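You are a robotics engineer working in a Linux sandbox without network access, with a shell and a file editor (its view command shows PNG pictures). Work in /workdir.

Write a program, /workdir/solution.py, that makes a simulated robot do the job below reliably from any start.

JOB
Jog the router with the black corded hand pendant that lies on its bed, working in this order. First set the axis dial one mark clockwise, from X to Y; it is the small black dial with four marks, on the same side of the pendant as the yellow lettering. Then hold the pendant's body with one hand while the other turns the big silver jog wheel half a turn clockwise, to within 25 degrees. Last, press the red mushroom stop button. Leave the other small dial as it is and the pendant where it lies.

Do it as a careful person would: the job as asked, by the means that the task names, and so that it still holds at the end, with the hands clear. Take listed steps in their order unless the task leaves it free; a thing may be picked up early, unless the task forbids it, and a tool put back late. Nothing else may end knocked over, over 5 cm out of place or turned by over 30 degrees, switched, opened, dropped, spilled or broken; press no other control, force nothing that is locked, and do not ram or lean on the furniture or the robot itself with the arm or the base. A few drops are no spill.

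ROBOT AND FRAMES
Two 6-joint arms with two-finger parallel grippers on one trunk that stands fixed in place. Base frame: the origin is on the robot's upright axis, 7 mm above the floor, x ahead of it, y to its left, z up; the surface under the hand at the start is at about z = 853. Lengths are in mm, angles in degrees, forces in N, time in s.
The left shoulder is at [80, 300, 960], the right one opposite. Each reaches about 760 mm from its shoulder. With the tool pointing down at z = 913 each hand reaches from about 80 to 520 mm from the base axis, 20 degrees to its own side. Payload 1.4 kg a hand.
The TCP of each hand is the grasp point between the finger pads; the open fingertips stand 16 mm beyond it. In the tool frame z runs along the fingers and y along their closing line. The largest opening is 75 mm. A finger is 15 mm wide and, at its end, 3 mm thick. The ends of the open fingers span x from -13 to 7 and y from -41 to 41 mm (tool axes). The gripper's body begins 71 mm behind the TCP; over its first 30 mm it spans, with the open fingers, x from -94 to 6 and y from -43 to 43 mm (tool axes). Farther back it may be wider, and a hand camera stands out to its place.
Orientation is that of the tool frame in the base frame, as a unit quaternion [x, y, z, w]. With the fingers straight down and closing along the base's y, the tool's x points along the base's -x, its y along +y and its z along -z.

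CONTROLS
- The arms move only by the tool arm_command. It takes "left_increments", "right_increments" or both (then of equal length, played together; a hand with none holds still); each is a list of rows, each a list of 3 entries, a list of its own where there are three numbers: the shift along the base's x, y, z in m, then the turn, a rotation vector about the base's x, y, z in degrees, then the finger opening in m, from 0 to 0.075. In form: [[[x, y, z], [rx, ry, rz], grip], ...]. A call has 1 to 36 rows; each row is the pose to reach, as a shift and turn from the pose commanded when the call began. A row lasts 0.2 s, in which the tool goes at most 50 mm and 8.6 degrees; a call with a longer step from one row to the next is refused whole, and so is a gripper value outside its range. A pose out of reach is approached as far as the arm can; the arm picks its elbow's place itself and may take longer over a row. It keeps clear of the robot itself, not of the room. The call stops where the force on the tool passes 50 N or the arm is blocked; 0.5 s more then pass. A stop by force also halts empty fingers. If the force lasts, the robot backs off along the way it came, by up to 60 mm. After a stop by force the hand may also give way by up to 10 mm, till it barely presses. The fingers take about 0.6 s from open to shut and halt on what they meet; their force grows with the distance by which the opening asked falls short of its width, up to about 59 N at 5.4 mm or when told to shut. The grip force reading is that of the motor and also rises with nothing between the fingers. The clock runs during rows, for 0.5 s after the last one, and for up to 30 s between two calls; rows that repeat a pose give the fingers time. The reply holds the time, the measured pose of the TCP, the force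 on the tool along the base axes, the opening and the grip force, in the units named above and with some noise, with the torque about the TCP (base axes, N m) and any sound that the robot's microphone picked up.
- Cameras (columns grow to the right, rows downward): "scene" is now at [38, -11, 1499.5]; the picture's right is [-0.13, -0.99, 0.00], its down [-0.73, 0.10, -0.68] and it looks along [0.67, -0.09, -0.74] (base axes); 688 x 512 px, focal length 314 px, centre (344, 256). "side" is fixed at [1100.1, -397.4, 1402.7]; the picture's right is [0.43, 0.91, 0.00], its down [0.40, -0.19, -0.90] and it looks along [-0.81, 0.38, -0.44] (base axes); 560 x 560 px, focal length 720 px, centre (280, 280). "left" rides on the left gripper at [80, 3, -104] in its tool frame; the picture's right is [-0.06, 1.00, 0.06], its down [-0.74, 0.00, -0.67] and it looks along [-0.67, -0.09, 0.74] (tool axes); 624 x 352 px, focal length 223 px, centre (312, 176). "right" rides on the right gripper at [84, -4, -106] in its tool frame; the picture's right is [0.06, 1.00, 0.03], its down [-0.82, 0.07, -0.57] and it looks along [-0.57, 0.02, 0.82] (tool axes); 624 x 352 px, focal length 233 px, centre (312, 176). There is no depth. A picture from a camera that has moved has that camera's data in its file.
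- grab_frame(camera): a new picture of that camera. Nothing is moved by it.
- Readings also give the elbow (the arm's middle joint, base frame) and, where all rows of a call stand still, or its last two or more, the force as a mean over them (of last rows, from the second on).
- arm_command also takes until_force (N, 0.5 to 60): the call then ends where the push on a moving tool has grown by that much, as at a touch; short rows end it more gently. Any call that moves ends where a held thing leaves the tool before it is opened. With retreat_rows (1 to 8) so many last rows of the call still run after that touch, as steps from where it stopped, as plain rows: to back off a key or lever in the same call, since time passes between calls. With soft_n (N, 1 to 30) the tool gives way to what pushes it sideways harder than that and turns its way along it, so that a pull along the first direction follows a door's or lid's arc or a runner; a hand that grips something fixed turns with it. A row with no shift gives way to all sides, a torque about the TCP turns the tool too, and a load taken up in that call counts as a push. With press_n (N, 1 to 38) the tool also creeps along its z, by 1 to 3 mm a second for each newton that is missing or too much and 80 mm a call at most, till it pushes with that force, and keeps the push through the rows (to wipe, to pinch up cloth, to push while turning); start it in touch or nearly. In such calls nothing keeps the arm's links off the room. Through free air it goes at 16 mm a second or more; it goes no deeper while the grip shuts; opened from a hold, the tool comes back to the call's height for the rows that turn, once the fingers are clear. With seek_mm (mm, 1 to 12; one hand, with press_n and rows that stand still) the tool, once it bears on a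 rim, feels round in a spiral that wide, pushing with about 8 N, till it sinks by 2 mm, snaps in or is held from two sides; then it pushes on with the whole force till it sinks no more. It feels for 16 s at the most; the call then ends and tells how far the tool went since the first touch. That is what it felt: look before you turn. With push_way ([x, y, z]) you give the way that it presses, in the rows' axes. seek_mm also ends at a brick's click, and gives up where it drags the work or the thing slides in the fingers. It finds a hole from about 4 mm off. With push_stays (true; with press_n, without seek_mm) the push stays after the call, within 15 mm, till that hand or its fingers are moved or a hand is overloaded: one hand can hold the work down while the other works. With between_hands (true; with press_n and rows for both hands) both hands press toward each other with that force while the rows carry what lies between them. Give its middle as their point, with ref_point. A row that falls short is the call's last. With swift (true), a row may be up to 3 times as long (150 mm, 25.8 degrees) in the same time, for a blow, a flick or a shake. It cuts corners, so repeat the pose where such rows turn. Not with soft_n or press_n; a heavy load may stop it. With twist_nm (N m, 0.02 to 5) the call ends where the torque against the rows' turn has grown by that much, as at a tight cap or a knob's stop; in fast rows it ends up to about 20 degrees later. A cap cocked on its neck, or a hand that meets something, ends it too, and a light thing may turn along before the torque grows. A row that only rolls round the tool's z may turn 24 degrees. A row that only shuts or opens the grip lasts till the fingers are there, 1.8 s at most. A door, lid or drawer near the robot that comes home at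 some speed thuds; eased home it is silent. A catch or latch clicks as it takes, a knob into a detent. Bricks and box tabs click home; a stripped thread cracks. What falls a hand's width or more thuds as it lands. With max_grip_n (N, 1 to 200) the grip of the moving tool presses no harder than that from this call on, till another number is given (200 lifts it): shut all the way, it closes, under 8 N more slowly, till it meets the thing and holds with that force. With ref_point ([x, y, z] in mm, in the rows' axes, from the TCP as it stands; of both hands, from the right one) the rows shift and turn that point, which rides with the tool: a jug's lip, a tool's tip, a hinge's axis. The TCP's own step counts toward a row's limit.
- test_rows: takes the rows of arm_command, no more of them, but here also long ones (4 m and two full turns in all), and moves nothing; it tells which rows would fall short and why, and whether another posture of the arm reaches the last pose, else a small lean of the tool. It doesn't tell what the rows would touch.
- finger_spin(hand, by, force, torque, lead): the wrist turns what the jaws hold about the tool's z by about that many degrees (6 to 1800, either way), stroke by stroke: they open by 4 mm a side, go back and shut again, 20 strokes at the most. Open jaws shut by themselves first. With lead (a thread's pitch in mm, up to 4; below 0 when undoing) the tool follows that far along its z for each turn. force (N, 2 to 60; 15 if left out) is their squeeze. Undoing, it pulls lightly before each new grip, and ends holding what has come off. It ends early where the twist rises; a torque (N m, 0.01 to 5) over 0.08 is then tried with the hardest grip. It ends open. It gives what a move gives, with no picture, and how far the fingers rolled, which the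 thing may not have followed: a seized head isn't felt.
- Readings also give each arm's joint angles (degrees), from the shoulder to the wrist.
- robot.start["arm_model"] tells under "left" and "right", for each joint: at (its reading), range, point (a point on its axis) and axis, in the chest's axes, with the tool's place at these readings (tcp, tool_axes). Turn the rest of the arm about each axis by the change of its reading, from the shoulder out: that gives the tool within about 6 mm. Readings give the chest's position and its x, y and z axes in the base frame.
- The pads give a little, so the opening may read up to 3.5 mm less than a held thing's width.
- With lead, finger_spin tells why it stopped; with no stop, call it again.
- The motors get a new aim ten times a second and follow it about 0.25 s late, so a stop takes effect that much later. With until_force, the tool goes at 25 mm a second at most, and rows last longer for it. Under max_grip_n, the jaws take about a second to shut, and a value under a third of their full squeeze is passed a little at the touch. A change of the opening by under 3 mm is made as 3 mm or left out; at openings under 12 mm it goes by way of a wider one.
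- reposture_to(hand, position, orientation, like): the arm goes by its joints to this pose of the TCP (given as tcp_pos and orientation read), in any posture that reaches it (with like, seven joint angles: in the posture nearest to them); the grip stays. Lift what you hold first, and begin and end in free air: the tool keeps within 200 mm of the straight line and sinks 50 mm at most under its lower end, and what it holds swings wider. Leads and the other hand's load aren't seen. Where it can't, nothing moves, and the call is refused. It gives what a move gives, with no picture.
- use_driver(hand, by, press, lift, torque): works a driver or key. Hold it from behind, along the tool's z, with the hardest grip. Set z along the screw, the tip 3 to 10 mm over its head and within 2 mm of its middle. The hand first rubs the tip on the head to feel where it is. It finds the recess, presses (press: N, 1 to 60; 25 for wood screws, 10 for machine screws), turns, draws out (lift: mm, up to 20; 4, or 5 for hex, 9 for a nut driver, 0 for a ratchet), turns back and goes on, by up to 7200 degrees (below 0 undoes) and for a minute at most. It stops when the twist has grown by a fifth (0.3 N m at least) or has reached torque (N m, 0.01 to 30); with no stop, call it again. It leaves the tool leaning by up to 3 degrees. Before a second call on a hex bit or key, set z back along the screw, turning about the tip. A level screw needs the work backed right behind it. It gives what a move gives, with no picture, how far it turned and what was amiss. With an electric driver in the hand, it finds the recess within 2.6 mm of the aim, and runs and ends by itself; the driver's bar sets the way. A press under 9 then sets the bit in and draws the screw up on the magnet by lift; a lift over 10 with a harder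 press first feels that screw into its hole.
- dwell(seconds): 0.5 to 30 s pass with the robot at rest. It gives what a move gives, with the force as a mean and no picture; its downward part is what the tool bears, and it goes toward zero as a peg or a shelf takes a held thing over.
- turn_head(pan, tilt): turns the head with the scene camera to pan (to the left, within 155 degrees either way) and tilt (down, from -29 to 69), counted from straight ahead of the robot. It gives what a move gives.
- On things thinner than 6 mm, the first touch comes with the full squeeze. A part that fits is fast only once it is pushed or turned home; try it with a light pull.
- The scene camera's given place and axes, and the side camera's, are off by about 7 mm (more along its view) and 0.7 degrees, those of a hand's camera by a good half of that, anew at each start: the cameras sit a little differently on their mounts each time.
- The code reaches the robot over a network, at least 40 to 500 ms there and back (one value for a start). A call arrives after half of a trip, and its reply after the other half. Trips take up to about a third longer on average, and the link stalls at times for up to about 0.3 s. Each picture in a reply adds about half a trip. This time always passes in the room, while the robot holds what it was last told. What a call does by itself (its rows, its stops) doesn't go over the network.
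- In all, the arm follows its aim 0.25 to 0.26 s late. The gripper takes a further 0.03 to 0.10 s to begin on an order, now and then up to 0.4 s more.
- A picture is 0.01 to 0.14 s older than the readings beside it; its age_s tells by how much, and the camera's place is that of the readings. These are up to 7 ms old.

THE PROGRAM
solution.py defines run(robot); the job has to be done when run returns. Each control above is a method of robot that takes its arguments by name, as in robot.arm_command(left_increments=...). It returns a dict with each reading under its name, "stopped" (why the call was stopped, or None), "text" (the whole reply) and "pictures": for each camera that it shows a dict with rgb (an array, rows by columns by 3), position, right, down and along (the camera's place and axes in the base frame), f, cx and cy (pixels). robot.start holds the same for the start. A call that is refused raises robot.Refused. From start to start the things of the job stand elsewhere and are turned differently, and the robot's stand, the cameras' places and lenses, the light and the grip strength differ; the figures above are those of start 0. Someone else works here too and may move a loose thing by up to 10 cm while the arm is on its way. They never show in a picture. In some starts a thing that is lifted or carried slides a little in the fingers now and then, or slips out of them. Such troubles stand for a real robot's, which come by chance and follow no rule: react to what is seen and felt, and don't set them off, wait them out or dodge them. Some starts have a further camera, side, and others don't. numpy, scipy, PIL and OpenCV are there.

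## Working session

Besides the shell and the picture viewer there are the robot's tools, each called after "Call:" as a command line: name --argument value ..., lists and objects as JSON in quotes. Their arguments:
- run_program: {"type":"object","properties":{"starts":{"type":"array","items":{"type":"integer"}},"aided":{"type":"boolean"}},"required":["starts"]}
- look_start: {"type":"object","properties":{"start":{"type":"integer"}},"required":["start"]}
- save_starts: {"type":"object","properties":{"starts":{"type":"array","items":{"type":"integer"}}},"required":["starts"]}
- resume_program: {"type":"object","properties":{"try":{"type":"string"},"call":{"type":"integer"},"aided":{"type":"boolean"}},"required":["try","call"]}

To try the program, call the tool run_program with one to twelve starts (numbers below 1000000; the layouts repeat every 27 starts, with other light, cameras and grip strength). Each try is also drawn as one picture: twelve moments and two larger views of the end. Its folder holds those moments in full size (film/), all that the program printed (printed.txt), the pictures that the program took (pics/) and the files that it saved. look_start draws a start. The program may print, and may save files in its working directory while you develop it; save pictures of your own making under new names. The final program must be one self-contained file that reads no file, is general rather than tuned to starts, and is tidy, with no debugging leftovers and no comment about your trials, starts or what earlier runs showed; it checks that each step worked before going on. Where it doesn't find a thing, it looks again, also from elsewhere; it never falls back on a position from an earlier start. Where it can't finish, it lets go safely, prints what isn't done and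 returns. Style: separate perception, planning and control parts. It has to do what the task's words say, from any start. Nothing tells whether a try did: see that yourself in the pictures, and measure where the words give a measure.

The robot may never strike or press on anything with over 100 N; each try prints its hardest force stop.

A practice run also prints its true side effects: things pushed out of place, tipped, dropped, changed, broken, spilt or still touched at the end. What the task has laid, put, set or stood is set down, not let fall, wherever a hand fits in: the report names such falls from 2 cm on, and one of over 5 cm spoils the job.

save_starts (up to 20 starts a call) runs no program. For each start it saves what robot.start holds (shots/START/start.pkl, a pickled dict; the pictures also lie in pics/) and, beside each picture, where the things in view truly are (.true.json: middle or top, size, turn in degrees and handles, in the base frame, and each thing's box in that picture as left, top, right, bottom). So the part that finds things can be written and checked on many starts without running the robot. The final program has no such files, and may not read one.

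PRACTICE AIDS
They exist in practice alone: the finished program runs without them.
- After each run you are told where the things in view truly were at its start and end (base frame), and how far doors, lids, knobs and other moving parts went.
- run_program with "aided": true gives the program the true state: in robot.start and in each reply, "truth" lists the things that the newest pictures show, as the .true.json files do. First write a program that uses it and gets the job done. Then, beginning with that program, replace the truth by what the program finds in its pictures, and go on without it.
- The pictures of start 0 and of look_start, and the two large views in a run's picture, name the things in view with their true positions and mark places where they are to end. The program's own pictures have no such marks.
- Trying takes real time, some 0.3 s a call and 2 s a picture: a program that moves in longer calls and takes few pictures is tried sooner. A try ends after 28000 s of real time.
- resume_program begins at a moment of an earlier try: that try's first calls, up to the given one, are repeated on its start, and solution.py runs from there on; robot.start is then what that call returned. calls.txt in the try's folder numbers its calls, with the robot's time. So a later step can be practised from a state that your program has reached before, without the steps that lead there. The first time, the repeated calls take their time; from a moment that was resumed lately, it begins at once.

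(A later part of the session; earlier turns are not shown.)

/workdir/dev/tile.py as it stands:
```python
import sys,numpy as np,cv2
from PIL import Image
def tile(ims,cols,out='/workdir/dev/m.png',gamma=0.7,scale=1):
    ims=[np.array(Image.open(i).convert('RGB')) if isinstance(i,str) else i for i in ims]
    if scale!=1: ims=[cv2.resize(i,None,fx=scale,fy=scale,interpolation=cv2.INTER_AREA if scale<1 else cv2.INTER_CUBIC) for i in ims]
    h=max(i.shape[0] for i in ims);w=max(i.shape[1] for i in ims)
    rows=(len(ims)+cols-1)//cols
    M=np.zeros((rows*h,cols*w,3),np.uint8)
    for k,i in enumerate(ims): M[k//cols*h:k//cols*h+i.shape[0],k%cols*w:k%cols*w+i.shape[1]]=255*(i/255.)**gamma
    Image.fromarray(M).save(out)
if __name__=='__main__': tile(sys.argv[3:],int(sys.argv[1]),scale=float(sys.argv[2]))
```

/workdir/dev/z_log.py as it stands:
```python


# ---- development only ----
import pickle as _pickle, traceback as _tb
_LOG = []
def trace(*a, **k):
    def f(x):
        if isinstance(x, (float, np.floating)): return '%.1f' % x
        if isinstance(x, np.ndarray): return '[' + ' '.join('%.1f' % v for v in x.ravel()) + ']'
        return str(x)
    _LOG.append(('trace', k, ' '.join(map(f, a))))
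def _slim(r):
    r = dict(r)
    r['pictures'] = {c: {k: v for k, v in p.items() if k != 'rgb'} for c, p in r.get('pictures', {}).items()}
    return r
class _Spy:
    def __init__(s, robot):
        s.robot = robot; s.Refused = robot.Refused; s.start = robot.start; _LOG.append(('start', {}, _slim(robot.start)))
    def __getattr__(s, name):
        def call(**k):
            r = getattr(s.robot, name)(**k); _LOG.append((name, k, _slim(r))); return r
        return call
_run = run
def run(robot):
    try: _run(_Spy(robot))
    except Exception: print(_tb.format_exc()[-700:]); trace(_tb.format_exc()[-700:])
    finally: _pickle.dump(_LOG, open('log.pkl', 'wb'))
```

Call:
run_program --starts '[2,4,5,6,9,11,12,13,14,15]' --aided true

```text
start 2: the program ran to its end; ended at 244 s after 139 calls; force stops 0; side effects: none; picture: runs/012_start2/film.png
truly, at the start (base frame, mm): axis selector dial middle [496.0, 76.0, 901.0], turned to -15.0 degrees (shut -45.0, open 45.0); jog pendant middle [514.0, 76.0, 871.0], turned 27.0 degrees; jog wheel middle [539.0, 27.0, 901.0], turned to 0.0 degrees (shut 0.0, open 360.0); emergency stop button middle [491.0, 123.0, 909.0], slid to 0.0 (shut 0.0, open 4.0); pendant cord middle [529.0, 201.0, 813.0]; step selector dial middle [525.0, 91.0, 901.0], turned to 0.0 degrees (shut -35.0, open 35.0); brass setting block middle [710.0, 288.0, 861.0], turned -84.0 degrees; wooden clamp knob middle [782.0, 136.0, 914.0], turned to -128.0 degrees (shut -180.0, open 1800.0); seat slat middle [776.0, -494.0, 857.0], turned 14.0 degrees; computer mouse middle [737.0, 13.0, 869.0], turned -7.0 degrees; wooden clamp arm middle [808.0, 136.0, 869.0], turned to 0.0 degrees (shut 0.0, open 80.0)
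truly, at the end (base frame, mm): axis selector dial middle [496.0, 76.0, 901.0], turned to 15.0 degrees (shut -45.0, open 45.0); jog pendant middle [515.0, 74.0, 871.0], turned 22.0 degrees; jog wheel middle [535.0, 22.0, 901.0], turned to 177.4 degrees (shut 0.0, open 360.0); emergency stop button middle [495.0, 122.0, 905.0], slid to 4.5 (shut 0.0, open 4.0); pendant cord middle [528.0, 201.0, 813.0]; step selector dial middle [527.0, 88.0, 901.0], turned to 0.0 degrees (shut -35.0, open 35.0); brass setting block middle [710.0, 288.0, 861.0], turned -84.0 degrees; wooden clamp knob middle [782.0, 136.0, 914.0], turned to -128.0 degrees (shut -180.0, open 1800.0)
truly, parts that move: axis selector dial turns from -45 (shut) to 45 (open) degrees: -15 at the start, -15 to 17.3 on the way, 15 at the end; jog wheel turns from 0 (shut) to 360 (open) degrees: 0 at the start, -0.1 to 177.4 on the way, 177.4 at the end; emergency stop button slides from 0 (shut) to 4 (open) mm: 0 at the start, 0 to 4.5 on the way, 4.5 at the end; step selector dial turns from -35 (shut) to 35 (open) degrees: 0 at the start, 0 to 0 on the way, 0 at the end; wooden clamp knob turns from -180 (shut) to 1800 (open) degrees: -128 at the start, -128 to -128 on the way, -128 at the end; wooden clamp arm turns from 0 (shut) to 80 (open) degrees: 0 at the start, 0 to 0 on the way, 0 at the end; primary mouse button slides from 0 (shut) to 2 (open) mm: -0 at the start, -0 to -0 on the way, -0 at the end; secondary mouse button slides from 0 (shut) to 2 (open) mm: -0 at the start, -0 to -0 on the way, -0 at the end
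Done: axis dial at Y, wheel turned by 174 degrees, stop button pressed.

start 4: the program ran to its end; ended at 218 s after 139 calls; force stops 0; side effects: none; picture: runs/012_start4/film.png
truly, at the start (base frame, mm): axis selector dial middle [557.0, 26.0, 912.0], turned to -15.0 degrees (shut -45.0, open 45.0); jog pendant middle [575.0, 20.0, 882.0], turned 10.0 degrees; jog wheel middle [584.0, -34.0, 912.0], turned to 0.0 degrees (shut 0.0, open 360.0); emergency stop button middle [566.0, 72.0, 920.0], slid to 0.0 (shut 0.0, open 4.0); pendant cord middle [596.0, 135.0, 818.0]; step selector dial middle [590.0, 32.0, 912.0], turned to 0.0 degrees (shut -35.0, open 35.0); brass setting block middle [775.0, 188.0, 873.0], turned -91.0 degrees
truly, at the end (base frame, mm): axis selector dial middle [557.0, 26.0, 912.0], turned to 15.0 degrees (shut -45.0, open 45.0); jog pendant middle [574.0, 20.0, 882.0], turned 10.0 degrees; jog wheel middle [584.0, -35.0, 912.0], turned to 177.3 degrees (shut 0.0, open 360.0); emergency stop button middle [565.0, 72.0, 916.0], slid to 4.5 (shut 0.0, open 4.0); pendant cord middle [596.0, 135.0, 818.0]; step selector dial middle [589.0, 32.0, 912.0], turned to 0.0 degrees (shut -35.0, open 35.0); brass setting block middle [775.0, 188.0, 873.0], turned -91.0 degrees
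truly, parts that move: axis selector dial turns from -45 (shut) to 45 (open) degrees: -15 at the start, -15 to 16.7 on the way, 15 at the end; jog wheel turns from 0 (shut) to 360 (open) degrees: 0 at the start, 0 to 177.3 on the way, 177.3 at the end; emergency stop button slides from 0 (shut) to 4 (open) mm: 0 at the start, 0 to 4.5 on the way, 4.5 at the end; step selector dial turns from -35 (shut) to 35 (open) degrees: 0 at the start, 0 to 0 on the way, 0 at the end; wooden clamp knob turns from -180 (shut) to 1800 (open) degrees: -128 at the start, -128 to -128 on the way, -128 at the end; wooden clamp arm turns from 0 (shut) to 80 (open) degrees: 0 at the start, 0 to 0 on the way, 0 at the end; spindle head slides from -70 (shut) to 75 (open) mm: -0 at the start, -0 to -0 on the way, -0 at the end; brush skirt slides from 0 (shut) to 30 (open) mm: -0 at the start, -0 to -0 on the way, -0 at the end
Done: axis dial at Y, wheel turned by 176 degrees, stop button pressed.

start 5: the program ran to its end; ended at 374 s after 188 calls; force stops 0; side effects: none; picture: runs/012_start5/film.png
truly, at the start (base frame, mm): axis selector dial middle [590.0, 28.0, 910.0], turned to -15.0 degrees (shut -45.0, open 45.0); jog pendant middle [600.0, 12.0, 880.0], turned -30.0 degrees; jog wheel middle [572.0, -35.0, 910.0], turned to -0.0 degrees (shut 0.0, open 360.0); emergency stop button middle [626.0, 58.0, 919.0], slid to 0.0 (shut 0.0, open 4.0); pendant cord middle [627.0, 135.0, 812.0]; step selector dial middle [618.0, 11.0, 910.0], turned to 0.0 degrees (shut -35.0, open 35.0)
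truly, at the end (base frame, mm): axis selector dial middle [582.0, 22.0, 910.0], turned to 15.0 degrees (shut -45.0, open 45.0); jog pendant middle [592.0, 7.0, 880.0], turned -28.0 degrees; jog wheel middle [566.0, -42.0, 910.0], turned to 176.4 degrees (shut 0.0, open 360.0); emergency stop button middle [617.0, 54.0, 914.0], slid to 4.5 (shut 0.0, open 4.0); pendant cord middle [627.0, 132.0, 812.0]; step selector dial middle [611.0, 7.0, 910.0], turned to -0.0 degrees (shut -35.0, open 35.0)
truly, parts that move: axis selector dial turns from -45 (shut) to 45 (open) degrees: -15 at the start, -15 to 16.7 on the way, 15 at the end; jog wheel turns from 0 (shut) to 360 (open) degrees: -0 at the start, -0.4 to 176.4 on the way, 176.4 at the end; emergency stop button slides from 0 (shut) to 4 (open) mm: 0 at the start, 0 to 4.5 on the way, 4.5 at the end; step selector dial turns from -35 (shut) to 35 (open) degrees: 0 at the start, 0 to 0 on the way, -0 at the end; wooden clamp knob turns from -180 (shut) to 1800 (open) degrees: -128 at the start, -128 to -128 on the way, -128 at the end; wooden clamp arm turns from 0 (shut) to 80 (open) degrees: 0 at the start, 0 to 0 on the way, 0 at the end; primary mouse button slides from 0 (shut) to 2 (open) mm: -0 at the start, -0 to -0 on the way, -0 at the end; brush skirt slides from 0 (shut) to 30 (open) mm: -0 at the start, -0 to -0 on the way, -0 at the end
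Setback: the left arm was stopped: stopped in row 5 (left hand): the arm was blocked (hand on something outside); the commanded pose is now the measured one
Setback: the right arm was stopped: stopped in row 5 (right hand): the arm was blocked (hand on something outside); the commanded pose is now the measured one
Done: axis dial at Y, wheel turned by 174 degrees, stop button pressed.

start 6: the program ran to its end; ended at 232 s after 142 calls; force stops 0; side effects: none; picture: runs/012_start6/film.png
truly, at the start (base frame, mm): axis selector dial middle [525.0, 89.0, 917.0], turned to -15.0 degrees (shut -45.0, open 45.0); jog pendant middle [507.0, 82.0, 887.0], turned -131.0 degrees; jog wheel middle [466.0, 118.0, 917.0], turned to 0.0 degrees (shut 0.0, open 360.0); emergency stop button middle [547.0, 48.0, 925.0], slid to 0.0 (shut 0.0, open 4.0); pendant cord middle [549.0, 316.0, 736.0]; step selector dial middle [503.0, 64.0, 917.0], turned to 0.0 degrees (shut -35.0, open 35.0); brass setting block middle [748.0, 290.0, 877.0], turned -87.0 degrees
truly, at the end (base frame, mm): axis selector dial middle [524.0, 88.0, 917.0], turned to 15.0 degrees (shut -45.0, open 45.0); jog pendant middle [507.0, 80.0, 887.0], turned -129.0 degrees; jog wheel middle [463.0, 115.0, 917.0], turned to 181.4 degrees (shut 0.0, open 360.0); emergency stop button middle [548.0, 47.0, 921.0], slid to 4.5 (shut 0.0, open 4.0); step selector dial middle [503.0, 62.0, 917.0], turned to 0.0 degrees (shut -35.0, open 35.0); pendant cord middle [547.0, 315.0, 738.0]
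truly, parts that move: axis selector dial turns from -45 (shut) to 45 (open) degrees: -15 at the start, -15.3 to 15.9 on the way, 15 at the end; jog wheel turns from 0 (shut) to 360 (open) degrees: 0 at the start, 0 to 181.4 on the way, 181.4 at the end; emergency stop button slides from 0 (shut) to 4 (open) mm: 0 at the start, 0 to 4.5 on the way, 4.5 at the end; step selector dial turns from -35 (shut) to 35 (open) degrees: 0 at the start, 0 to 0 on the way, 0 at the end; secondary mouse button slides from 0 (shut) to 2 (open) mm: -0 at the start, -0 to -0 on the way, -0 at the end; primary mouse button slides from 0 (shut) to 2 (open) mm: -0 at the start, -0 to -0 on the way, -0 at the end; wooden clamp knob turns from -180 (shut) to 1800 (open) degrees: -128 at the start, -128 to -128 on the way, -128 at the end; wooden clamp arm turns from 0 (shut) to 80 (open) degrees: 0 at the start, 0 to 0 on the way, 0 at the end
Done: axis dial at Y, wheel turned by 184 degrees, stop button pressed.

start 9: the program ran to its end; ended at 270 s after 145 calls; force stops 0; side effects: none; picture: runs/012_start9/film.png
truly, at the start (base frame, mm): axis selector dial middle [544.0, -41.0, 916.0], turned to -15.0 degrees (shut -45.0, open 45.0); jog pendant middle [562.0, -37.0, 886.0], turned 38.0 degrees; jog wheel middle [596.0, -81.0, 915.0], turned to -0.0 degrees (shut 0.0, open 360.0); emergency stop button middle [529.0, 4.0, 924.0], slid to 0.0 (shut 0.0, open 4.0); pendant cord middle [688.0, 105.0, 815.0]; step selector dial middle [570.0, -20.0, 916.0], turned to -0.0 degrees (shut -35.0, open 35.0); brass setting block middle [789.0, 151.0, 877.0], turned -93.0 degrees
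truly, at the end (base frame, mm): axis selector dial middle [538.0, -44.0, 916.0], turned to 15.0 degrees (shut -45.0, open 45.0); jog pendant middle [557.0, -40.0, 886.0], turned 38.0 degrees; jog wheel middle [591.0, -84.0, 915.0], turned to 179.0 degrees (shut 0.0, open 360.0); emergency stop button middle [524.0, 1.0, 920.0], slid to 4.5 (shut 0.0, open 4.0); step selector dial middle [564.0, -23.0, 916.0], turned to 0.0 degrees (shut -35.0, open 35.0); pendant cord middle [686.0, 104.0, 815.0]; brass setting block middle [789.0, 151.0, 877.0], turned -93.0 degrees
truly, parts that move: axis selector dial turns from -45 (shut) to 45 (open) degrees: -15 at the start, -15 to 15 on the way, 15 at the end; jog wheel turns from 0 (shut) to 360 (open) degrees: -0 at the start, -0 to 179 on the way, 179 at the end; emergency stop button slides from 0 (shut) to 4 (open) mm: 0 at the start, 0 to 4.5 on the way, 4.5 at the end; step selector dial turns from -35 (shut) to 35 (open) degrees: -0 at the start, -0 to -0 on the way, 0 at the end; wooden clamp knob turns from -180 (shut) to 1800 (open) degrees: -128 at the start, -128 to -128 on the way, -128 at the end; wooden clamp arm turns from 0 (shut) to 80 (open) degrees: 0 at the start, 0 to 0 on the way, 0 at the end; spindle head slides from -70 (shut) to 75 (open) mm: -0 at the start, -0 to -0 on the way, -0 at the end; brush skirt slides from 0 (shut) to 30 (open) mm: -0 at the start, -0 to -0 on the way, -0 at the end
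Done: axis dial at Y, wheel turned by 174 degrees, stop button pressed.

start 11: the program ran to its end; ended at 259 s after 160 calls; force stops 0; side effects: none; picture: runs/012_start11/film.png
truly, at the start (base frame, mm): axis selector dial middle [635.0, -40.0, 906.0], turned to -15.0 degrees (shut -45.0, open 45.0); jog pendant middle [651.0, -50.0, 876.0], turned -3.0 degrees; jog wheel middle [649.0, -105.0, 905.0], turned to -0.0 degrees (shut 0.0, open 360.0); emergency stop button middle [654.0, 3.0, 914.0], slid to 0.0 (shut 0.0, open 4.0); pendant cord middle [641.0, 67.0, 814.0]; secondary mouse button middle [741.0, -170.0, 878.0], slid to -0.0 (shut 0.0, open 2.0); step selector dial middle [668.0, -42.0, 906.0], turned to 0.0 degrees (shut -35.0, open 35.0); scroll wheel middle [753.0, -169.0, 878.0], turned to 0.0 degrees (shut 0.0, open 360.0); computer mouse middle [751.0, -142.0, 874.0], turned -85.0 degrees; primary mouse button middle [766.0, -168.0, 878.0], slid to -0.0 (shut 0.0, open 2.0); brass setting block middle [765.0, 111.0, 866.0], turned -96.0 degrees
truly, at the end (base frame, mm): axis selector dial middle [636.0, -42.0, 906.0], turned to 15.0 degrees (shut -45.0, open 45.0); jog pendant middle [652.0, -52.0, 876.0], turned -2.0 degrees; jog wheel middle [650.0, -107.0, 905.0], turned to 180.3 degrees (shut 0.0, open 360.0); emergency stop button middle [654.0, 1.0, 910.0], slid to 4.5 (shut 0.0, open 4.0); step selector dial middle [669.0, -44.0, 906.0], turned to -0.0 degrees (shut -35.0, open 35.0); secondary mouse button middle [741.0, -170.0, 878.0], slid to -0.0 (shut 0.0, open 2.0); pendant cord middle [642.0, 67.0, 814.0]; scroll wheel middle [753.0, -169.0, 878.0], turned to 0.0 degrees (shut 0.0,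 open 360.0); primary mouse button middle [766.0, -168.0, 878.0], slid to -0.0 (shut 0.0, open 2.0); computer mouse middle [751.0, -142.0, 874.0], turned -85.0 degrees; brass setting block middle [765.0, 111.0, 866.0], turned -96.0 degrees
truly, parts that move: axis selector dial turns from -45 (shut) to 45 (open) degrees: -15 at the start, -15 to 15.6 on the way, 15 at the end; jog wheel turns from 0 (shut) to 360 (open) degrees: -0 at the start, -0 to 180.3 on the way, 180.3 at the end; emergency stop button slides from 0 (shut) to 4 (open) mm: 0 at the start, 0 to 4.5 on the way, 4.5 at the end; secondary mouse button slides from 0 (shut) to 2 (open) mm: -0 at the start, -0 to -0 on the way, -0 at the end; step selector dial turns from -35 (shut) to 35 (open) degrees: 0 at the start, 0 to 0 on the way, -0 at the end; scroll wheel turns from 0 (shut) to 360 (open) degrees: 0 at the start, 0 to 0 on the way, 0 at the end; primary mouse button slides from 0 (shut) to 2 (open) mm: -0 at the start, -0 to -0 on the way, -0 at the end; wooden clamp knob turns from -180 (shut) to 1800 (open) degrees: -128 at the start, -128 to -128 on the way, -128 at the end
Done: axis dial at Y, wheel turned by 178 degrees, stop button pressed.

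start 12: the program ran to its end; ended at 331 s after 220 calls; force stops 0; side effects: none; picture: runs/012_start12/film.png
truly, at the start (base frame, mm): axis selector dial middle [580.0, -130.0, 899.0], turned to -15.0 degrees (shut -45.0, open 45.0); jog pendant middle [596.0, -121.0, 869.0], turned 57.0 degrees; jog wheel middle [642.0, -151.0, 899.0], turned to -0.0 degrees (shut 0.0, open 360.0); emergency stop button middle [552.0, -92.0, 908.0], slid to 0.0 (shut 0.0, open 4.0); step selector dial middle [598.0, -102.0, 899.0], turned to -0.0 degrees (shut -35.0, open 35.0); pendant cord middle [707.0, 59.0, 802.0]; computer mouse middle [776.0, -117.0, 868.0], turned -13.0 degrees; brass setting block middle [768.0, 83.0, 860.0], turned -97.0 degrees; secondary mouse button middle [799.0, -136.0, 872.0], slid to -0.0 (shut 0.0, open 2.0); scroll wheel middle [802.0, -123.0, 872.0], turned to 0.0 degrees (shut 0.0, open 360.0)
truly, at the end (base frame, mm): axis selector dial middle [581.0, -131.0, 899.0], turned to 15.0 degrees (shut -45.0, open 45.0); jog pendant middle [597.0, -122.0, 869.0], turned 57.0 degrees; jog wheel middle [644.0, -153.0, 899.0], turned to 179.9 degrees (shut 0.0, open 360.0); emergency stop button middle [553.0, -93.0, 903.0], slid to 4.5 (shut 0.0, open 4.0); step selector dial middle [599.0, -103.0, 899.0], turned to 0.0 degrees (shut -35.0, open 35.0); computer mouse middle [776.0, -117.0, 868.0], turned -13.0 degrees
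truly, parts that move: axis selector dial turns from -45 (shut) to 45 (open) degrees: -15 at the start, -15.5 to 15.7 on the way, 15 at the end; jog wheel turns from 0 (shut) to 360 (open) degrees: -0 at the start, -0 to 179.9 on the way, 179.9 at the end; emergency stop button slides from 0 (shut) to 4 (open) mm: 0 at the start, 0 to 4.5 on the way, 4.5 at the end; step selector dial turns from -35 (shut) to 35 (open) degrees: -0 at the start, -0 to -0 on the way, 0 at the end; secondary mouse button slides from 0 (shut) to 2 (open) mm: -0 at the start, -0 to -0 on the way, -0 at the end; scroll wheel turns from 0 (shut) to 360 (open) degrees: 0 at the start, 0 to 0 on the way, 0 at the end; wooden clamp knob turns from -180 (shut) to 1800 (open) degrees: -128 at the start, -128 to -128 on the way, -128 at the end; primary mouse button slides from 0 (shut) to 2 (open) mm: -0 at the start, -0 to -0 on the way, -0 at the end
Setback: the right camera does not find the pendant where it was
Done: axis dial at Y, wheel turned by 174 degrees, stop button pressed.

start 13: the program ran to its end; ended at 224 s after 144 calls; force stops 0; side effects: none; picture: runs/012_start13/film.png
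truly, at the start (base frame, mm): axis selector dial middle [536.0, -99.0, 901.0], turned to -15.0 degrees (shut -45.0, open 45.0); jog pendant middle [525.0, -85.0, 871.0], turned 155.0 degrees; jog wheel middle [548.0, -35.0, 901.0], turned to 0.0 degrees (shut 0.0, open 360.0); emergency stop button middle [503.0, -133.0, 910.0], slid to 0.0 (shut 0.0, open 4.0); step selector dial middle [506.0, -86.0, 901.0], turned to 0.0 degrees (shut -35.0, open 35.0); pendant cord middle [655.0, 195.0, 722.0]; brass setting block middle [746.0, 163.0, 862.0], turned -92.0 degrees
truly, at the end (base frame, mm): axis selector dial middle [536.0, -99.0, 901.0], turned to 15.0 degrees (shut -45.0, open 45.0); jog pendant middle [525.0, -84.0, 871.0], turned 156.0 degrees; jog wheel middle [547.0, -33.0, 901.0], turned to 177.8 degrees (shut 0.0, open 360.0); emergency stop button middle [504.0, -132.0, 905.0], slid to 4.5 (shut 0.0, open 4.0); step selector dial middle [506.0, -86.0, 901.0], turned to -0.0 degrees (shut -35.0, open 35.0); pendant cord middle [654.0, 196.0, 722.0]; brass setting block middle [746.0, 163.0, 862.0], turned -92.0 degrees
truly, parts that move: axis selector dial turns from -45 (shut) to 45 (open) degrees: -15 at the start, -19.1 to 15 on the way, 15 at the end; jog wheel turns from 0 (shut) to 360 (open) degrees: 0 at the start, 0 to 177.8 on the way, 177.8 at the end; emergency stop button slides from 0 (shut) to 4 (open) mm: 0 at the start, 0 to 4.5 on the way, 4.5 at the end; step selector dial turns from -35 (shut) to 35 (open) degrees: 0 at the start, 0 to 0 on the way, -0 at the end; wooden clamp knob turns from -180 (shut) to 1800 (open) degrees: -128 at the start, -128 to -128 on the way, -128 at the end; wooden clamp arm turns from 0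 (shut) to 80 (open) degrees: 0 at the start, 0 to 0 on the way, 0 at the end; secondary mouse button slides from 0 (shut) to 2 (open) mm: -0 at the start, -0 to -0 on the way, -0 at the end; spindle head slides from -70 (shut) to 75 (open) mm: -0 at the start, -0 to -0 on the way, -0 at the end
Done: axis dial at Y, wheel turned by 176 degrees, stop button pressed.

start 14: the program ran to its end; ended at 402 s after 253 calls; force stops 0; side effects: none; picture: runs/012_start14/film.png
truly, at the start (base frame, mm): axis selector dial middle [567.0, 32.0, 908.0], turned to -15.0 degrees (shut -45.0, open 45.0); jog pendant middle [583.0, 41.0, 878.0], turned 56.0 degrees; jog wheel middle [629.0, 11.0, 908.0], turned to -0.0 degrees (shut 0.0, open 360.0); emergency stop button middle [539.0, 71.0, 917.0], slid to 0.0 (shut 0.0, open 4.0); step selector dial middle [585.0, 60.0, 908.0], turned to -0.0 degrees (shut -35.0, open 35.0); pendant cord middle [713.0, 219.0, 800.0]; brass setting block middle [819.0, 249.0, 868.0], turned -89.0 degrees
truly, at the end (base frame, mm): axis selector dial middle [567.0, 33.0, 908.0], turned to 15.0 degrees (shut -45.0, open 45.0); jog pendant middle [583.0, 42.0, 878.0], turned 56.0 degrees; jog wheel middle [629.0, 11.0, 908.0], turned to 179.9 degrees (shut 0.0, open 360.0); emergency stop button middle [540.0, 72.0, 912.0], slid to 4.5 (shut 0.0, open 4.0); step selector dial middle [586.0, 61.0, 908.0], turned to 0.0 degrees (shut -35.0, open 35.0); pendant cord middle [713.0, 218.0, 800.0]
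truly, parts that move: axis selector dial turns from -45 (shut) to 45 (open) degrees: -15 at the start, -15 to 15 on the way, 15 at the end; jog wheel turns from 0 (shut) to 360 (open) degrees: -0 at the start, -0 to 179.9 on the way, 179.9 at the end; emergency stop button slides from 0 (shut) to 4 (open) mm: 0 at the start, 0 to 4.5 on the way, 4.5 at the end; step selector dial turns from -35 (shut) to 35 (open) degrees: -0 at the start, -0 to -0 on the way, 0 at the end; wooden clamp knob turns from -180 (shut) to 1800 (open) degrees: -128 at the start, -128 to -128 on the way, -128 at the end; wooden clamp arm turns from 0 (shut) to 80 (open) degrees: 0 at the start, 0 to 0 on the way, 0 at the end; brush skirt slides from 0 (shut) to 30 (open) mm: -0 at the start, -0 to -0 on the way, -0 at the end; spindle head slides from -70 (shut) to 75 (open) mm: -0 at the start, -0 to -0 on the way, -0 at the end
Setback: the right camera does not find the pendant where it was
Setback: the right camera does not find the pendant where it was
Setback: the right camera does not find the pendant where it was
Done: axis dial at Y, wheel turned by 178 degrees, stop button pressed.

start 15: the program ran to its end; ended at 242 s after 154 calls; force stops 0; side effects: none; picture: runs/012_start15/film.png
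truly, at the start (base frame, mm): axis selector dial middle [569.0, -22.0, 908.0], turned to -15.0 degrees (shut -45.0, open 45.0); jog pendant middle [563.0, -5.0, 877.0], turned 138.0 degrees; jog wheel middle [600.0, 36.0, 907.0], turned to 0.0 degrees (shut 0.0, open 360.0); emergency stop button middle [527.0, -44.0, 916.0], slid to 0.0 (shut 0.0, open 4.0); step selector dial middle [545.0, 0.0, 908.0], turned to 0.0 degrees (shut -35.0, open 35.0); pendant cord middle [759.0, 201.0, 717.0]
truly, at the end (base frame, mm): axis selector dial middle [569.0, -20.0, 908.0], turned to 15.0 degrees (shut -45.0, open 45.0); jog pendant middle [562.0, -3.0, 877.0], turned 138.0 degrees; jog wheel middle [599.0, 39.0, 907.0], turned to 183.6 degrees (shut 0.0, open 360.0); emergency stop button middle [527.0, -42.0, 912.0], slid to 4.5 (shut 0.0, open 4.0); step selector dial middle [544.0, 2.0, 908.0], turned to -0.0 degrees (shut -35.0, open 35.0)
truly, parts that move: axis selector dial turns from -45 (shut) to 45 (open) degrees: -15 at the start, -15 to 15 on the way, 15 at the end; jog wheel turns from 0 (shut) to 360 (open) degrees: 0 at the start, 0 to 183.6 on the way, 183.6 at the end; emergency stop button slides from 0 (shut) to 4 (open) mm: 0 at the start, 0 to 4.5 on the way, 4.5 at the end; step selector dial turns from -35 (shut) to 35 (open) degrees: 0 at the start, 0 to 0 on the way, -0 at the end; secondary mouse button slides from 0 (shut) to 2 (open) mm: -0 at the start, -0 to -0 on the way, -0 at the end; wooden clamp knob turns from -180 (shut) to 1800 (open) degrees: -128 at the start, -128 to -128 on the way, -128 at the end; wooden clamp arm turns from 0 (shut) to 80 (open) degrees: 0 at the start, 0 to 0 on the way, 0 at the end; brush skirt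 slides from 0 (shut) to 30 (open) mm: -0 at the start, -0 to -0 on the way, -0 at the end
Done: axis dial at Y, wheel turned by 180 degrees, stop button pressed.
```

```bash
cd /workdir/dev && cat build.py && cat show.py && python3 show.py 011_start24 'SETB|CHOOSE|REACH|grip|WHEEL =|ODD' | cut -c1-200 | head -100
```

```text
import glob,sys,ast
# build.py dev [extra files] | final
mode=sys.argv[1];files=sorted(glob.glob('/workdir/src/[a-z]_*.py'))
src='\n\n\n'.join(open(f).read().strip('\n') for f in files+sys.argv[2:])+'\n'
if mode=='dev': src+=open('/workdir/dev/z_log.py').read()
else:
    lines=src.split('\n');drop=set()
    for n in ast.walk(ast.parse(src)):
        if isinstance(n,ast.Expr) and isinstance(n.value,ast.Call) and getattr(n.value.func,'id','')=='trace': drop|=set(range(n.lineno-1,n.end_lineno))
    src='\n'.join(l for i,l in enumerate(lines) if i not in drop)
compile(src,'s','exec');open('/workdir/solution.py','w').write(src);print(mode,src.count('\n'),'lines')
from lib import *
# show.py RUN [regex] [from to]
L=load(sys.argv[1],False);pat=sys.argv[2] if len(sys.argv)>2 else '.';lo,hi=(map(int,sys.argv[3:5]) if len(sys.argv)>3 else (0,9999));i=-1;last=None;known=None
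for n,k,r in L:
    out=None
    if n=='trace': out='  '+r
    else:
        i+=1
        if n=='arm_command':
            h='left' if 'left_increments' in k else 'right'
            odd=[l for l in r['text'].split('\n') if not re.match(r'(t:|left_|right_|chest|head|truth|(left|right) joints allow)',l)]
            out=f"cmd {h[0]} t{r['t']} n{len(k[h+'_increments'])} F{np.round(r.get(h+'_mean force',r[h+'_force'])).astype(int)} Mz{r[h+'_moment'][2]} w{r[h+'_opening']} g{r[h+'_grasp_force']} "+('ODD '+' '.join(odd)[:200] if odd else '')
        elif r.get('truth') and r['pictures']:
            s=state(r['truth'])
            if s!=last: out='TRUE '+str(s).replace('.0','')
            last=s
    if out and lo<=i<=hi and re.search(pat,out): print(i,out)
17   REACH right 19.0 4.8 64.0 [21.6 59.2 36.3 22.7 -30.6 -14.7]
28   grip right 19.0 21.6
40 cmd r t63.8 n3 F[-5 -3  3] Mz0.21 w21.8 g36.7 ODD heard: click
52   CHOOSE 21.2 21.2 72.0 15.0
55   CHOOSE 21.2 21.2 72.0 15.0
55   REACH left 72.0 0.6 48.0 [-19.8 50.5 49.9 35.0 11.9 7.8]
70   grip left 72.0 71.9
78   WHEEL = 0.0 352.0
79   CHOOSE 17.5 17.5 72.0 15.0
83   CHOOSE 17.5 17.5 72.0 15.0
83   REACH right 46.4 17.5 68.0 [20.6 70.4 17.7 22.8 -17.3 -5.7]
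92   grip right 46.4 46.4
106   grip right 46.4 45.6
116   grip right 46.4 46.2
142   grip right 46.4 46.2
156   grip right 46.4 45.1
172   grip right 46.4 45.4
180   grip right 46.4 58.8
180   SETBACK the right fingers met 58.8 mm, not 46 mm
197   CHOOSE 28.8 28.8 43.4 15.0
200   CHOOSE 28.8 28.8 43.4 15.0
200   REACH left 43.4 5.4 44.0 [-19.2 45.8 55.3 38.3 10.8 8.7]
213   grip left 43.4 43.5
221   WHEEL = 88.0 88.0
222   CHOOSE 23.2 23.2 43.4 15.0
226   CHOOSE 22.9 22.9 43.4 15.0
226   REACH right 46.4 22.9 68.0 [21.6 70.5 17.9 22.2 -12.8 -3.4]
235   grip right 46.4 46.2
247   grip right 46.4 46.1
257   grip right 46.4 45.4
275   grip right 46.4 0.0
275   SETBACK the right fingers met 0.0 mm, not 46 mm
290   CHOOSE 50.1 50.1 43.4 15.0
293   CHOOSE 50.1 50.1 43.4 15.0
293   REACH left 43.4 5.4 44.0 [-19.1 46.0 55.0 38.5 10.8 8.7]
312   grip left 43.4 43.7
320   WHEEL = 110.0 110.0
321   CHOOSE 44.9 44.9 43.4 15.0
325   CHOOSE 44.0 44.0 43.4 15.0
325   REACH right 46.4 44.0 68.0 [21.6 71.2 16.4 23.0 -13.1 -3.4]
338   grip right 46.4 46.1
360   grip right 46.4 46.2
374   grip right 46.4 52.0
375 cmd r t484.3 n7 F[-1 -1  0] Mz-0.05 w46.2 g10.5 ODD stopped in row 3 (right hand): the held thing left the tool; the commanded pose is now the measured one
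375   SETBACK the right arm was stopped: stopped in row 3 (right hand): the held thing left the tool; the commanded pose is now the measured one
391   CHOOSE 102.2 102.2 72.0 15.0
394   CHOOSE 102.2 102.2 72.0 15.0
394   REACH left 72.0 0.6 48.0 [-19.8 50.9 49.3 35.1 11.8 7.7]
407   grip left 72.0 71.9
415   WHEEL = 144.0 144.0
416   CHOOSE 95.6 95.6 72.0 15.0
420   CHOOSE 96.0 96.0 72.0 15.0
420   REACH right 46.4 96.0 68.0 [20.3 71.9 14.9 24.1 -18.4 -5.9]
459   grip right 46.4 58.0
459   SETBACK the right fingers met 58.0 mm, not 46 mm
476   CHOOSE 216.2 216.2 43.4 15.0
479   CHOOSE 216.2 216.2 43.4 15.0
479   REACH left 43.4 5.4 44.0 [-19.5 46.0 55.0 38.6 10.8 8.8]
492   grip left 43.4 43.5
500   WHEEL = 146.0 148.0
501   CHOOSE 210.2 210.2 43.4 15.0
505   CHOOSE 209.7 209.7 43.4 15.0
505   REACH right 46.4 209.7 68.0 [21.3 69.7 19.4 21.7 -12.9 -3.4]
514   grip right 46.4 46.4
526   grip right 46.4 45.4
536   WHEEL = 172.0 168.0
543   REACH left 0 4.2 52.0 [-22.7 47.1 46.5 36.7 -1.5 -4.0]
556 cmd l t724.5 n5 F[-5  2 20] Mz0.03 w0.0 g38.2 ODD heard: click
```

```bash
cd /workdir/dev && python3 show.py 012_start5 'SETB|CHOOSE|REACH|grip|WHEEL =|ODD|TRUE' | cut -c1-220 | head -70; cat pics.py; cat lib.py | head -60
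```

```text
0 TRUE ([600, 12, 880], -30, 0, -15, 0, -0, 0)
17   REACH left 19.0 1.4 44.0 [-30.4 41.9 52.9 37.7 -10.9 -9.7]
26   grip left 19.0 20.7
29 TRUE ([600, 12, 880], -31, 0, -5.7, -0, -0, 0)
31 TRUE ([600, 12, 880], -31, 0, -0.9, -0, -0, 0)
33 TRUE ([600, 12, 880], -31, 0, 3.1, -0, -0, 0)
35 TRUE ([600, 12, 880], -31, 0, 7.3, -0, -0, 0)
37 TRUE ([600, 12, 880], -31, 0, 12.3, -0, -0, 0)
38 cmd l t75.8 n3 F[-5  2  0] Mz0.08 w20.7 g36.1 ODD heard: click
39 TRUE ([600, 12, 880], -31, 0, 16.6, -0, -0, 0)
44 TRUE ([600, 12, 880], -30, 0, 16, -0, -0, 0)
49   CHOOSE 7.4 7.4 9.4 60.0
52   CHOOSE 7.4 7.4 9.4 60.0
52   REACH left 9.4 7.3 48.8 [-14.7 49.7 48.1 31.8 18.6 4.3]
61   grip left 9.4 10.1
63 TRUE ([604, 10, 880], -28, 0, 15.9, 0, 0, 0)
66 TRUE ([604, 10, 880], -28, 0, 15.7, 0, 0, 0)
69 TRUE ([604, 10, 880], -28, 0, 15.6, 0, 0, 0)
69   WHEEL = 2.0 4.0
70   CHOOSE 7.4 7.4 9.4 60.0
73 TRUE ([604, 10, 880], -28, 0, 15.5, 0, 0, 0)
74   CHOOSE 7.4 7.4 9.4 60.0
74   REACH right 46.4 7.4 48.0 [19.3 44.1 52.0 44.4 -29.8 -22.8]
78 TRUE ([604, 10, 880], -28, 0, 15.4, 0, 0, 0)
81   grip right 46.4 45.2
84 TRUE ([602, 10, 880], -29, 0, 15.3, 0, 58.2, 0)
86 TRUE ([602, 10, 880], -28, 0, 15.2, 0, 58.2, 0)
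89   grip right 46.4 45.6
92 TRUE ([601, 10, 880], -29, 0, 15.1, 0, 116.9, 0)
99   grip right 46.4 45.6
105 TRUE ([600, 9, 880], -29, 0, 15, 0, 176.4, 0)
108   WHEEL = 176.0 176.0
115   REACH left 0 3.7 48.0 [-24.2 41.7 51.5 34.1 -0.1 1.0]
130 cmd l t252.3 n5 F[-11   6   1] Mz-0.01 w0.0 g41.1 ODD stops so far: 1 stopped in row 5 (left hand): the arm was blocked (hand on something outside); the commanded pose is now the measured one
130   SETBACK the left arm was stopped: stopped in row 5 (left hand): the arm was blocked (hand on something outside); the commanded pose is now the measured one
131 cmd l t255.3 n10 F[ 6 -2  0] Mz0.02 w0.0 g41.2 ODD stops so far: 1
132 cmd l t258.2 n10 F[ 2 -1 -2] Mz0.02 w0.0 g40.7 ODD stops so far: 1
133 cmd l t262.1 n15 F[ 3 -1  1] Mz-0.02 w0.0 g40.7 ODD stops so far: 1
134 TRUE ([597, 7, 880], -29, 0, 15, 0, 176.4, 0)
135 cmd l t266.8 n15 F[0 1 1] Mz0.0 w74.9 g0.1 ODD stops so far: 1
137 cmd l t271.7 n15 F[4 0 1] Mz0.02 w74.9 g0.0 ODD stops so far: 1
138 cmd r t275.6 n15 F[-5 -4 -2] Mz0.02 w74.9 g0.0 ODD stops so far: 1
140 cmd r t280.2 n15 F[2 1 1] Mz-0.03 w74.9 g0.0 ODD stops so far: 1
141 cmd r t284.8 n18 F[-4 -3  0] Mz0.02 w74.9 g0.1 ODD stops so far: 1
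142   REACH right 0 4.9 60.0 [31.1 49.7 47.1 25.2 -1.6 4.4]
143 cmd r t287.5 n5 F[-3  0  1] Mz-0.04 w0.0 g42.1 ODD stops so far: 1
145 cmd r t290.2 n4 F[-6 -3 -1] Mz0.0 w0.0 g41.5 ODD stops so far: 1
147 cmd r t292.2 n2 F[ 4  3 -2] Mz-0.01 w0.0 g41.7 ODD stops so far: 1
149 cmd r t294.2 n2 F[-5 -4  0] Mz0.02 w0.0 g41.0 ODD stops so far: 1
151 cmd r t296.2 n2 F[-2 -1  1] Mz-0.01 w0.0 g41.8 ODD stops so far: 1
153 cmd r t298.4 n2 F[-2  0  1] Mz-0.04 w0.0 g41.0 ODD stops so far: 1
155 cmd r t301.0 n5 F[1 1 4] Mz0.0 w0.0 g41.4 ODD stops so far: 1
156 cmd r t302.9 n5 F[3 1 8] Mz0.02 w0.0 g42.0 ODD stops so far: 1
157 cmd r t304.9 n5 F[4 1 9] Mz-0.01 w0.0 g41.5 ODD stops so far: 1
158 cmd r t306.7 n5 F[-2 -3 10] Mz0.09 w0.0 g41.8 ODD stops so far: 1
159 cmd r t308.6 n5 F[ 4  1 18] Mz0.03 w0.0 g41.6 ODD stops so far: 1
160 cmd r t311.0 n5 F[-11  -7   6] Mz0.0 w0.0 g41.5 ODD stops so far: 2 stopped in row 5 (right hand): the arm was blocked (hand on something outside); the commanded pose is now the measured one
160   SETBACK the right arm was stopped: stopped in row 5 (right hand): the arm was blocked (hand on something outside); the commanded pose is now the measured one
161 cmd r t313.8 n10 F[ 2  1 -2] Mz-0.06 w0.0 g41.9 ODD stops so far: 2
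162 cmd r t316.8 n10 F[ 0 -1 -2] Mz-0.01 w0.0 g41.6 ODD stops so far: 2
163 cmd r t321.6 n19 F[3 0 2] Mz0.02 w0.0 g41.0 ODD stops so far: 2
164 TRUE ([592, 7, 880], -28, 0, 15, 0, 176.4, 0)
165 cmd l t326.3 n15 F[0 1 0] Mz-0.01 w74.9 g0.1 ODD stops so far: 2
167 cmd l t331.4 n15 F[ 4 -2  2] Mz0.01 w74.9 g0.0 ODD stops so far: 2
168 cmd r t335.1 n14 F[2 0 1] Mz0.04 w74.9 g0.1 ODD stops so far: 2
170 cmd r t339.5 n14 F[ 1  0 -1] Mz0.0 w74.9 g0.2 ODD stops so far: 2
171 cmd l t343.6 n16 F[-7  3 -2] Mz-0.01 w74.9 g0.0 ODD stops so far: 2
172   REACH left 0 6.7 44.0 [-25.1 44.4 44.0 43.5 -2.0 -0.6]
173 cmd l t346.1 n4 F[0 0 2] Mz0.02 w0.0 g45.7 ODD stops so far: 2
175 cmd l t348.7 n4 F[-1  0  2] Mz0.02 w0.0 g45.2 ODD stops so far: 2
from lib import *
# pics.py RUN cols scale W H call...   (draws the last fit of each picture)
L=load(sys.argv[1]);cols=int(sys.argv[2]);s=float(sys.argv[3]);size=(int(sys.argv[4]),int(sys.argv[5]));want=[int(x) for x in sys.argv[6:]];i=-1;P={}
for n,k,r in L:
    if n=='trace':
        if 'fit' in k and i in P: P[i][1]=k
    else:
        i+=1
        if r.get('truth') and any(t['name']=='jog pendant' for t in r['truth']): TP=true_pose(r['truth'])
        if r['pictures']: P[i]=[list(r['pictures'].values())[0],None,globals().get('TP')]
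ims=[]
for i in want:
    p,k,TP=P[abs(i)];pic=pict(p)
    if k and i>0: ims.append(draw(pic,k['fit'],k['solids'],s,size,extra=np.vstack([apply(inverse(k['fit']),x) for x in k['solids'][1:]]),label=str(i)))
    else:
        z=1 if k else 3
        c=pic.project(apply(k['fit'] if k else inverse(pic.pose)@TP,(0,0,45)));sz=np.array(size)/z;o=np.clip(c-sz/2,0,pic.size-sz);S=s*z
        ims.append(cv2.warpAffine(pic.rgb.astype(np.uint8),np.array([[S,0,-S*o[0]],[0,S,-S*o[1]]],float),(int(size[0]*s),int(size[1]*s)),flags=cv2.INTER_CUBIC))
        cv2.putText(ims[-1],str(i),(3,12),0,.45,(0,255,255),1)
tile(ims,cols)
import glob,pickle,json,time,sys
for f in sorted(glob.glob('/workdir/src/[a-z]_*.py')): exec(compile(open(f).read(),f,'exec'))
np.set_printoptions(suppress=True,linewidth=200,precision=1)
def start(s): return pickle.load(open(f'/workdir/shots/{s}/start.pkl','rb'))
def things(s): return json.load(open(f'/workdir/shots/{s}/pics/000_scene.true.json'))['things']
def true_pose(T):
    p=[t for t in T if t['name']=='jog pendant'][0]
    return shift(np.array(p['centre'])-[0,0,19])@turn(Z_AXIS,p['yaw'])@shift([0,-7.4,0])
def desc(g,K,P):
    q=K[g.side].joints(P@g.pose)
    return f"{g.side[0]} w{g.width:.0f} c{g.cost:.1f} t{np.degrees(np.arccos(-g.pose[2,2])):.0f} b{wrap(heading(g.pose[:3,1])-90):.0f} l{np.degrees(np.arcsin(g.pose[2,1])):.0f} e{q[2]:.0f}"
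from tile import tile
def draw(pic,pose,obst=(),s=1.3,size=(300,200),extra=None,focus=(0,0,38.),label=''):
    c=pic.project(apply(pose,focus));o=np.clip(c-np.array(size)/2,0,pic.size-size)
    im=cv2.warpAffine(pic.rgb.astype(np.uint8),np.array([[s,0,-s*o[0]],[0,s,-s*o[1]]],float),(int(size[0]*s),int(size[1]*s)),flags=cv2.INTER_CUBIC)
    for q in pic.project(apply(pose,pendant_edges(pic,pose,obst).points)): cv2.circle(im,tuple(np.round((q-o)*s).astype(int).tolist()),0 if s<1.2 else 1,(0,255,0),-1)
    if extra is not None:
        for q in pic.project(apply(pose,extra)): cv2.circle(im,tuple(np.round((q-o)*s).astype(int).tolist()),1,(0,255,255),-1)
    cv2.putText(im,label,(3,im.shape[0]-5),0,.5,(0,255,255),1)
    return im
def toolpose(r,h): return make_pose(Rotation.from_quat(r[h+'_orientation']).as_matrix(),r[h+'_tcp_pos'])
import os,re
from PIL import Image
def trace(*a,**k): pass
def load(run,rgb=True):
    d=sorted(glob.glob(f'/workdir/runs/*{run}'))[-1];L=pickle.load(open(d+'/log.pkl','rb'))
    if rgb:
        files={c:sorted(glob.glob(f'{d}/pics/*_{c}.png'),key=lambda f:int(os.path.basename(f).split('_')[0])) for c in('left','right','scene','side')}
        for n,k,r in L:
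            if n!='trace':
                for c,p in r['pictures'].items(): p['file']=files[c].pop(0)
    return L
def pict(p): return Picture(dict(p,rgb=np.array(Image.open(p['file']).convert('RGB'))))
def state(T):
    t={x['name']:x for x in T};g=lambda n,k:t.get(n,{}).get(k)
    return (g('jog pendant','centre'),g('jog pendant','yaw'),g('jog pendant','tilt'),g('axis selector dial','now'),g('step selector dial','now'),g('jog wheel','now'),g('emergency stop button','now'))
def looks(pattern):
    """accepted-or-not looks with truth: dicts run,i,p,fit,solids,support,count,dial,wheel,stop,kind"""
    out=[]
    for d in sorted(x for p in pattern.split(',') for x in glob.glob(f'/workdir/runs/{p}')):
        if not os.path.exists(d+'/log.pkl'): continue
        L=load(os.path.basename(d));i=-1;cur=[-15,0,0];last={};w={}
        for n,k,r in L:
            if n=='trace':
                if 'fit' in k:
                    t=r.split();last[i]=dict(k,run=os.path.basename(d),i=i,p=p,kind=t[2],side=t[1],support=float(t[3]),count=int(t[4]),doubt=float(t[5]),dial=cur[0],wheel=cur[1],stop=cur[2],seen=seen,eye=inverse(k['fit'])[:3,3],reply=reply)
            else:
                i+=1
                if n=='arm_command': reply=r
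                if r['pictures']:
                    p=list(r['pictures'].values())[0];s=state(r.get('truth',[]));s=(s[3],s[5],s[6]);seen=[x is not None for x in s];cur=[c if x is None else x for c,x in zip(cur,s)]
        out+=last.values()
    return out
def elev(l,c): v=l['eye']-c;return np.degrees(np.arctan2(v[2],norm(v[:2])))
def billboard(l,c,half=32,n=130,label=''):
    pic=pict(l['p']);v=unit(l['eye']-c);u=unit(np.cross(Z_AXIS,v));w=np.cross(v,u);a=np.linspace(-half,half,n)
    q=pic.project(apply(l['fit'],(c+a[None,:,None]*u-a[:,None,None]*w).reshape(-1,3))).reshape(n,n,2).astype(np.float32)
    im=cv2.remap(pic.rgb.astype(np.uint8),q,None,cv2.INTER_CUBIC);cv2.putText(im,label,(2,n-3),0,.35,(0,255,0),1);return im
```

```bash
cd /workdir/dev && for r in 012_start12 012_start14; do echo $r; python3 show.py $r | grep -B6 SETB | cut -c1-200; done
```

```text
012_start12
154 cmd r t225.2 n10 F[-3  0 -2] Mz-0.02 w68.2 g0.1 
156 cmd r t229.7 n18 F[-1 -1 -2] Mz0.07 w75.0 g0.0 
156   travel right [-2.1 0.1 -8.7]
157 TRUE ([596, -122, 869], 57, 0, 15, -0, 179.8, 0)
157   look right fine 60.1 62 2.4 [0.7 -5.4 2.1] [-0.4 1.8 0.3]
157   look right rough 74.2 72 3.9 [2.5 -5.3 0.3] [-1.3 4.1 0.1]
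157   SETBACK the right camera does not find the pendant where it was
012_start14
72 cmd l t107.8 n5 F[0 0 2] Mz-0.04 w72.2 g23.4 
73   look left close 50.5 72 0.4 [0.2 0.2 -0.3] [0.2 -0.1 -0.0]
75 cmd r t111.9 n15 F[-2 -2  0] Mz0.02 w75.1 g0.1 
75   travel right [-1.9 -0.3 -1.1]
76   look right fine 84.1 79 1.8 [-0.9 -1.3 0.6] [-0.3 -0.3 -0.1]
76   look right rough 82.3 78 2.6 [-2.3 -1.9 1.8] [-0.2 -0.6 -0.0]
76   SETBACK the right camera does not find the pendant where it was
--
109 TRUE ([583, 42, 878], 56, 0, 15, 0, 0, 0)
109   look left close 56.3 79 0.4 [0.5 1.3 -0.9] [0.2 -0.1 0.0]
111 cmd r t166.5 n15 F[-1 -1  1] Mz0.02 w75.1 g0.0 
111   travel right [-0.5 0.4 2.5]
112   look right fine 83.1 84 1.9 [-1.0 0.9 1.2] [-0.1 -0.4 -0.2]
112   look right rough 76.0 86 2.6 [-2.0 0.7 1.9] [-0.2 -0.8 -0.4]
112   SETBACK the right camera does not find the pendant where it was
--
193 cmd r t300.8 n10 F[-2 -1 -2] Mz0.01 w68.4 g0.1 
195 cmd r t302.3 n4 F[-5 -4 -1] Mz0.03 w75.1 g0.1 
195   travel right [-1.5 -1.1 -9.8]
196 TRUE ([583, 42, 878], 56, 0, 15, 0, 179.9, 0)
196   look right fine 65.8 31 1.2 [-3.5 1.2 0.8] [0.2 -0.6 0.1]
196   look right rough 60.4 32 1.5 [-4.6 1.0 0.1] [-1.0 -2.1 0.5]
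196   SETBACK the right camera does not find the pendant where it was
```

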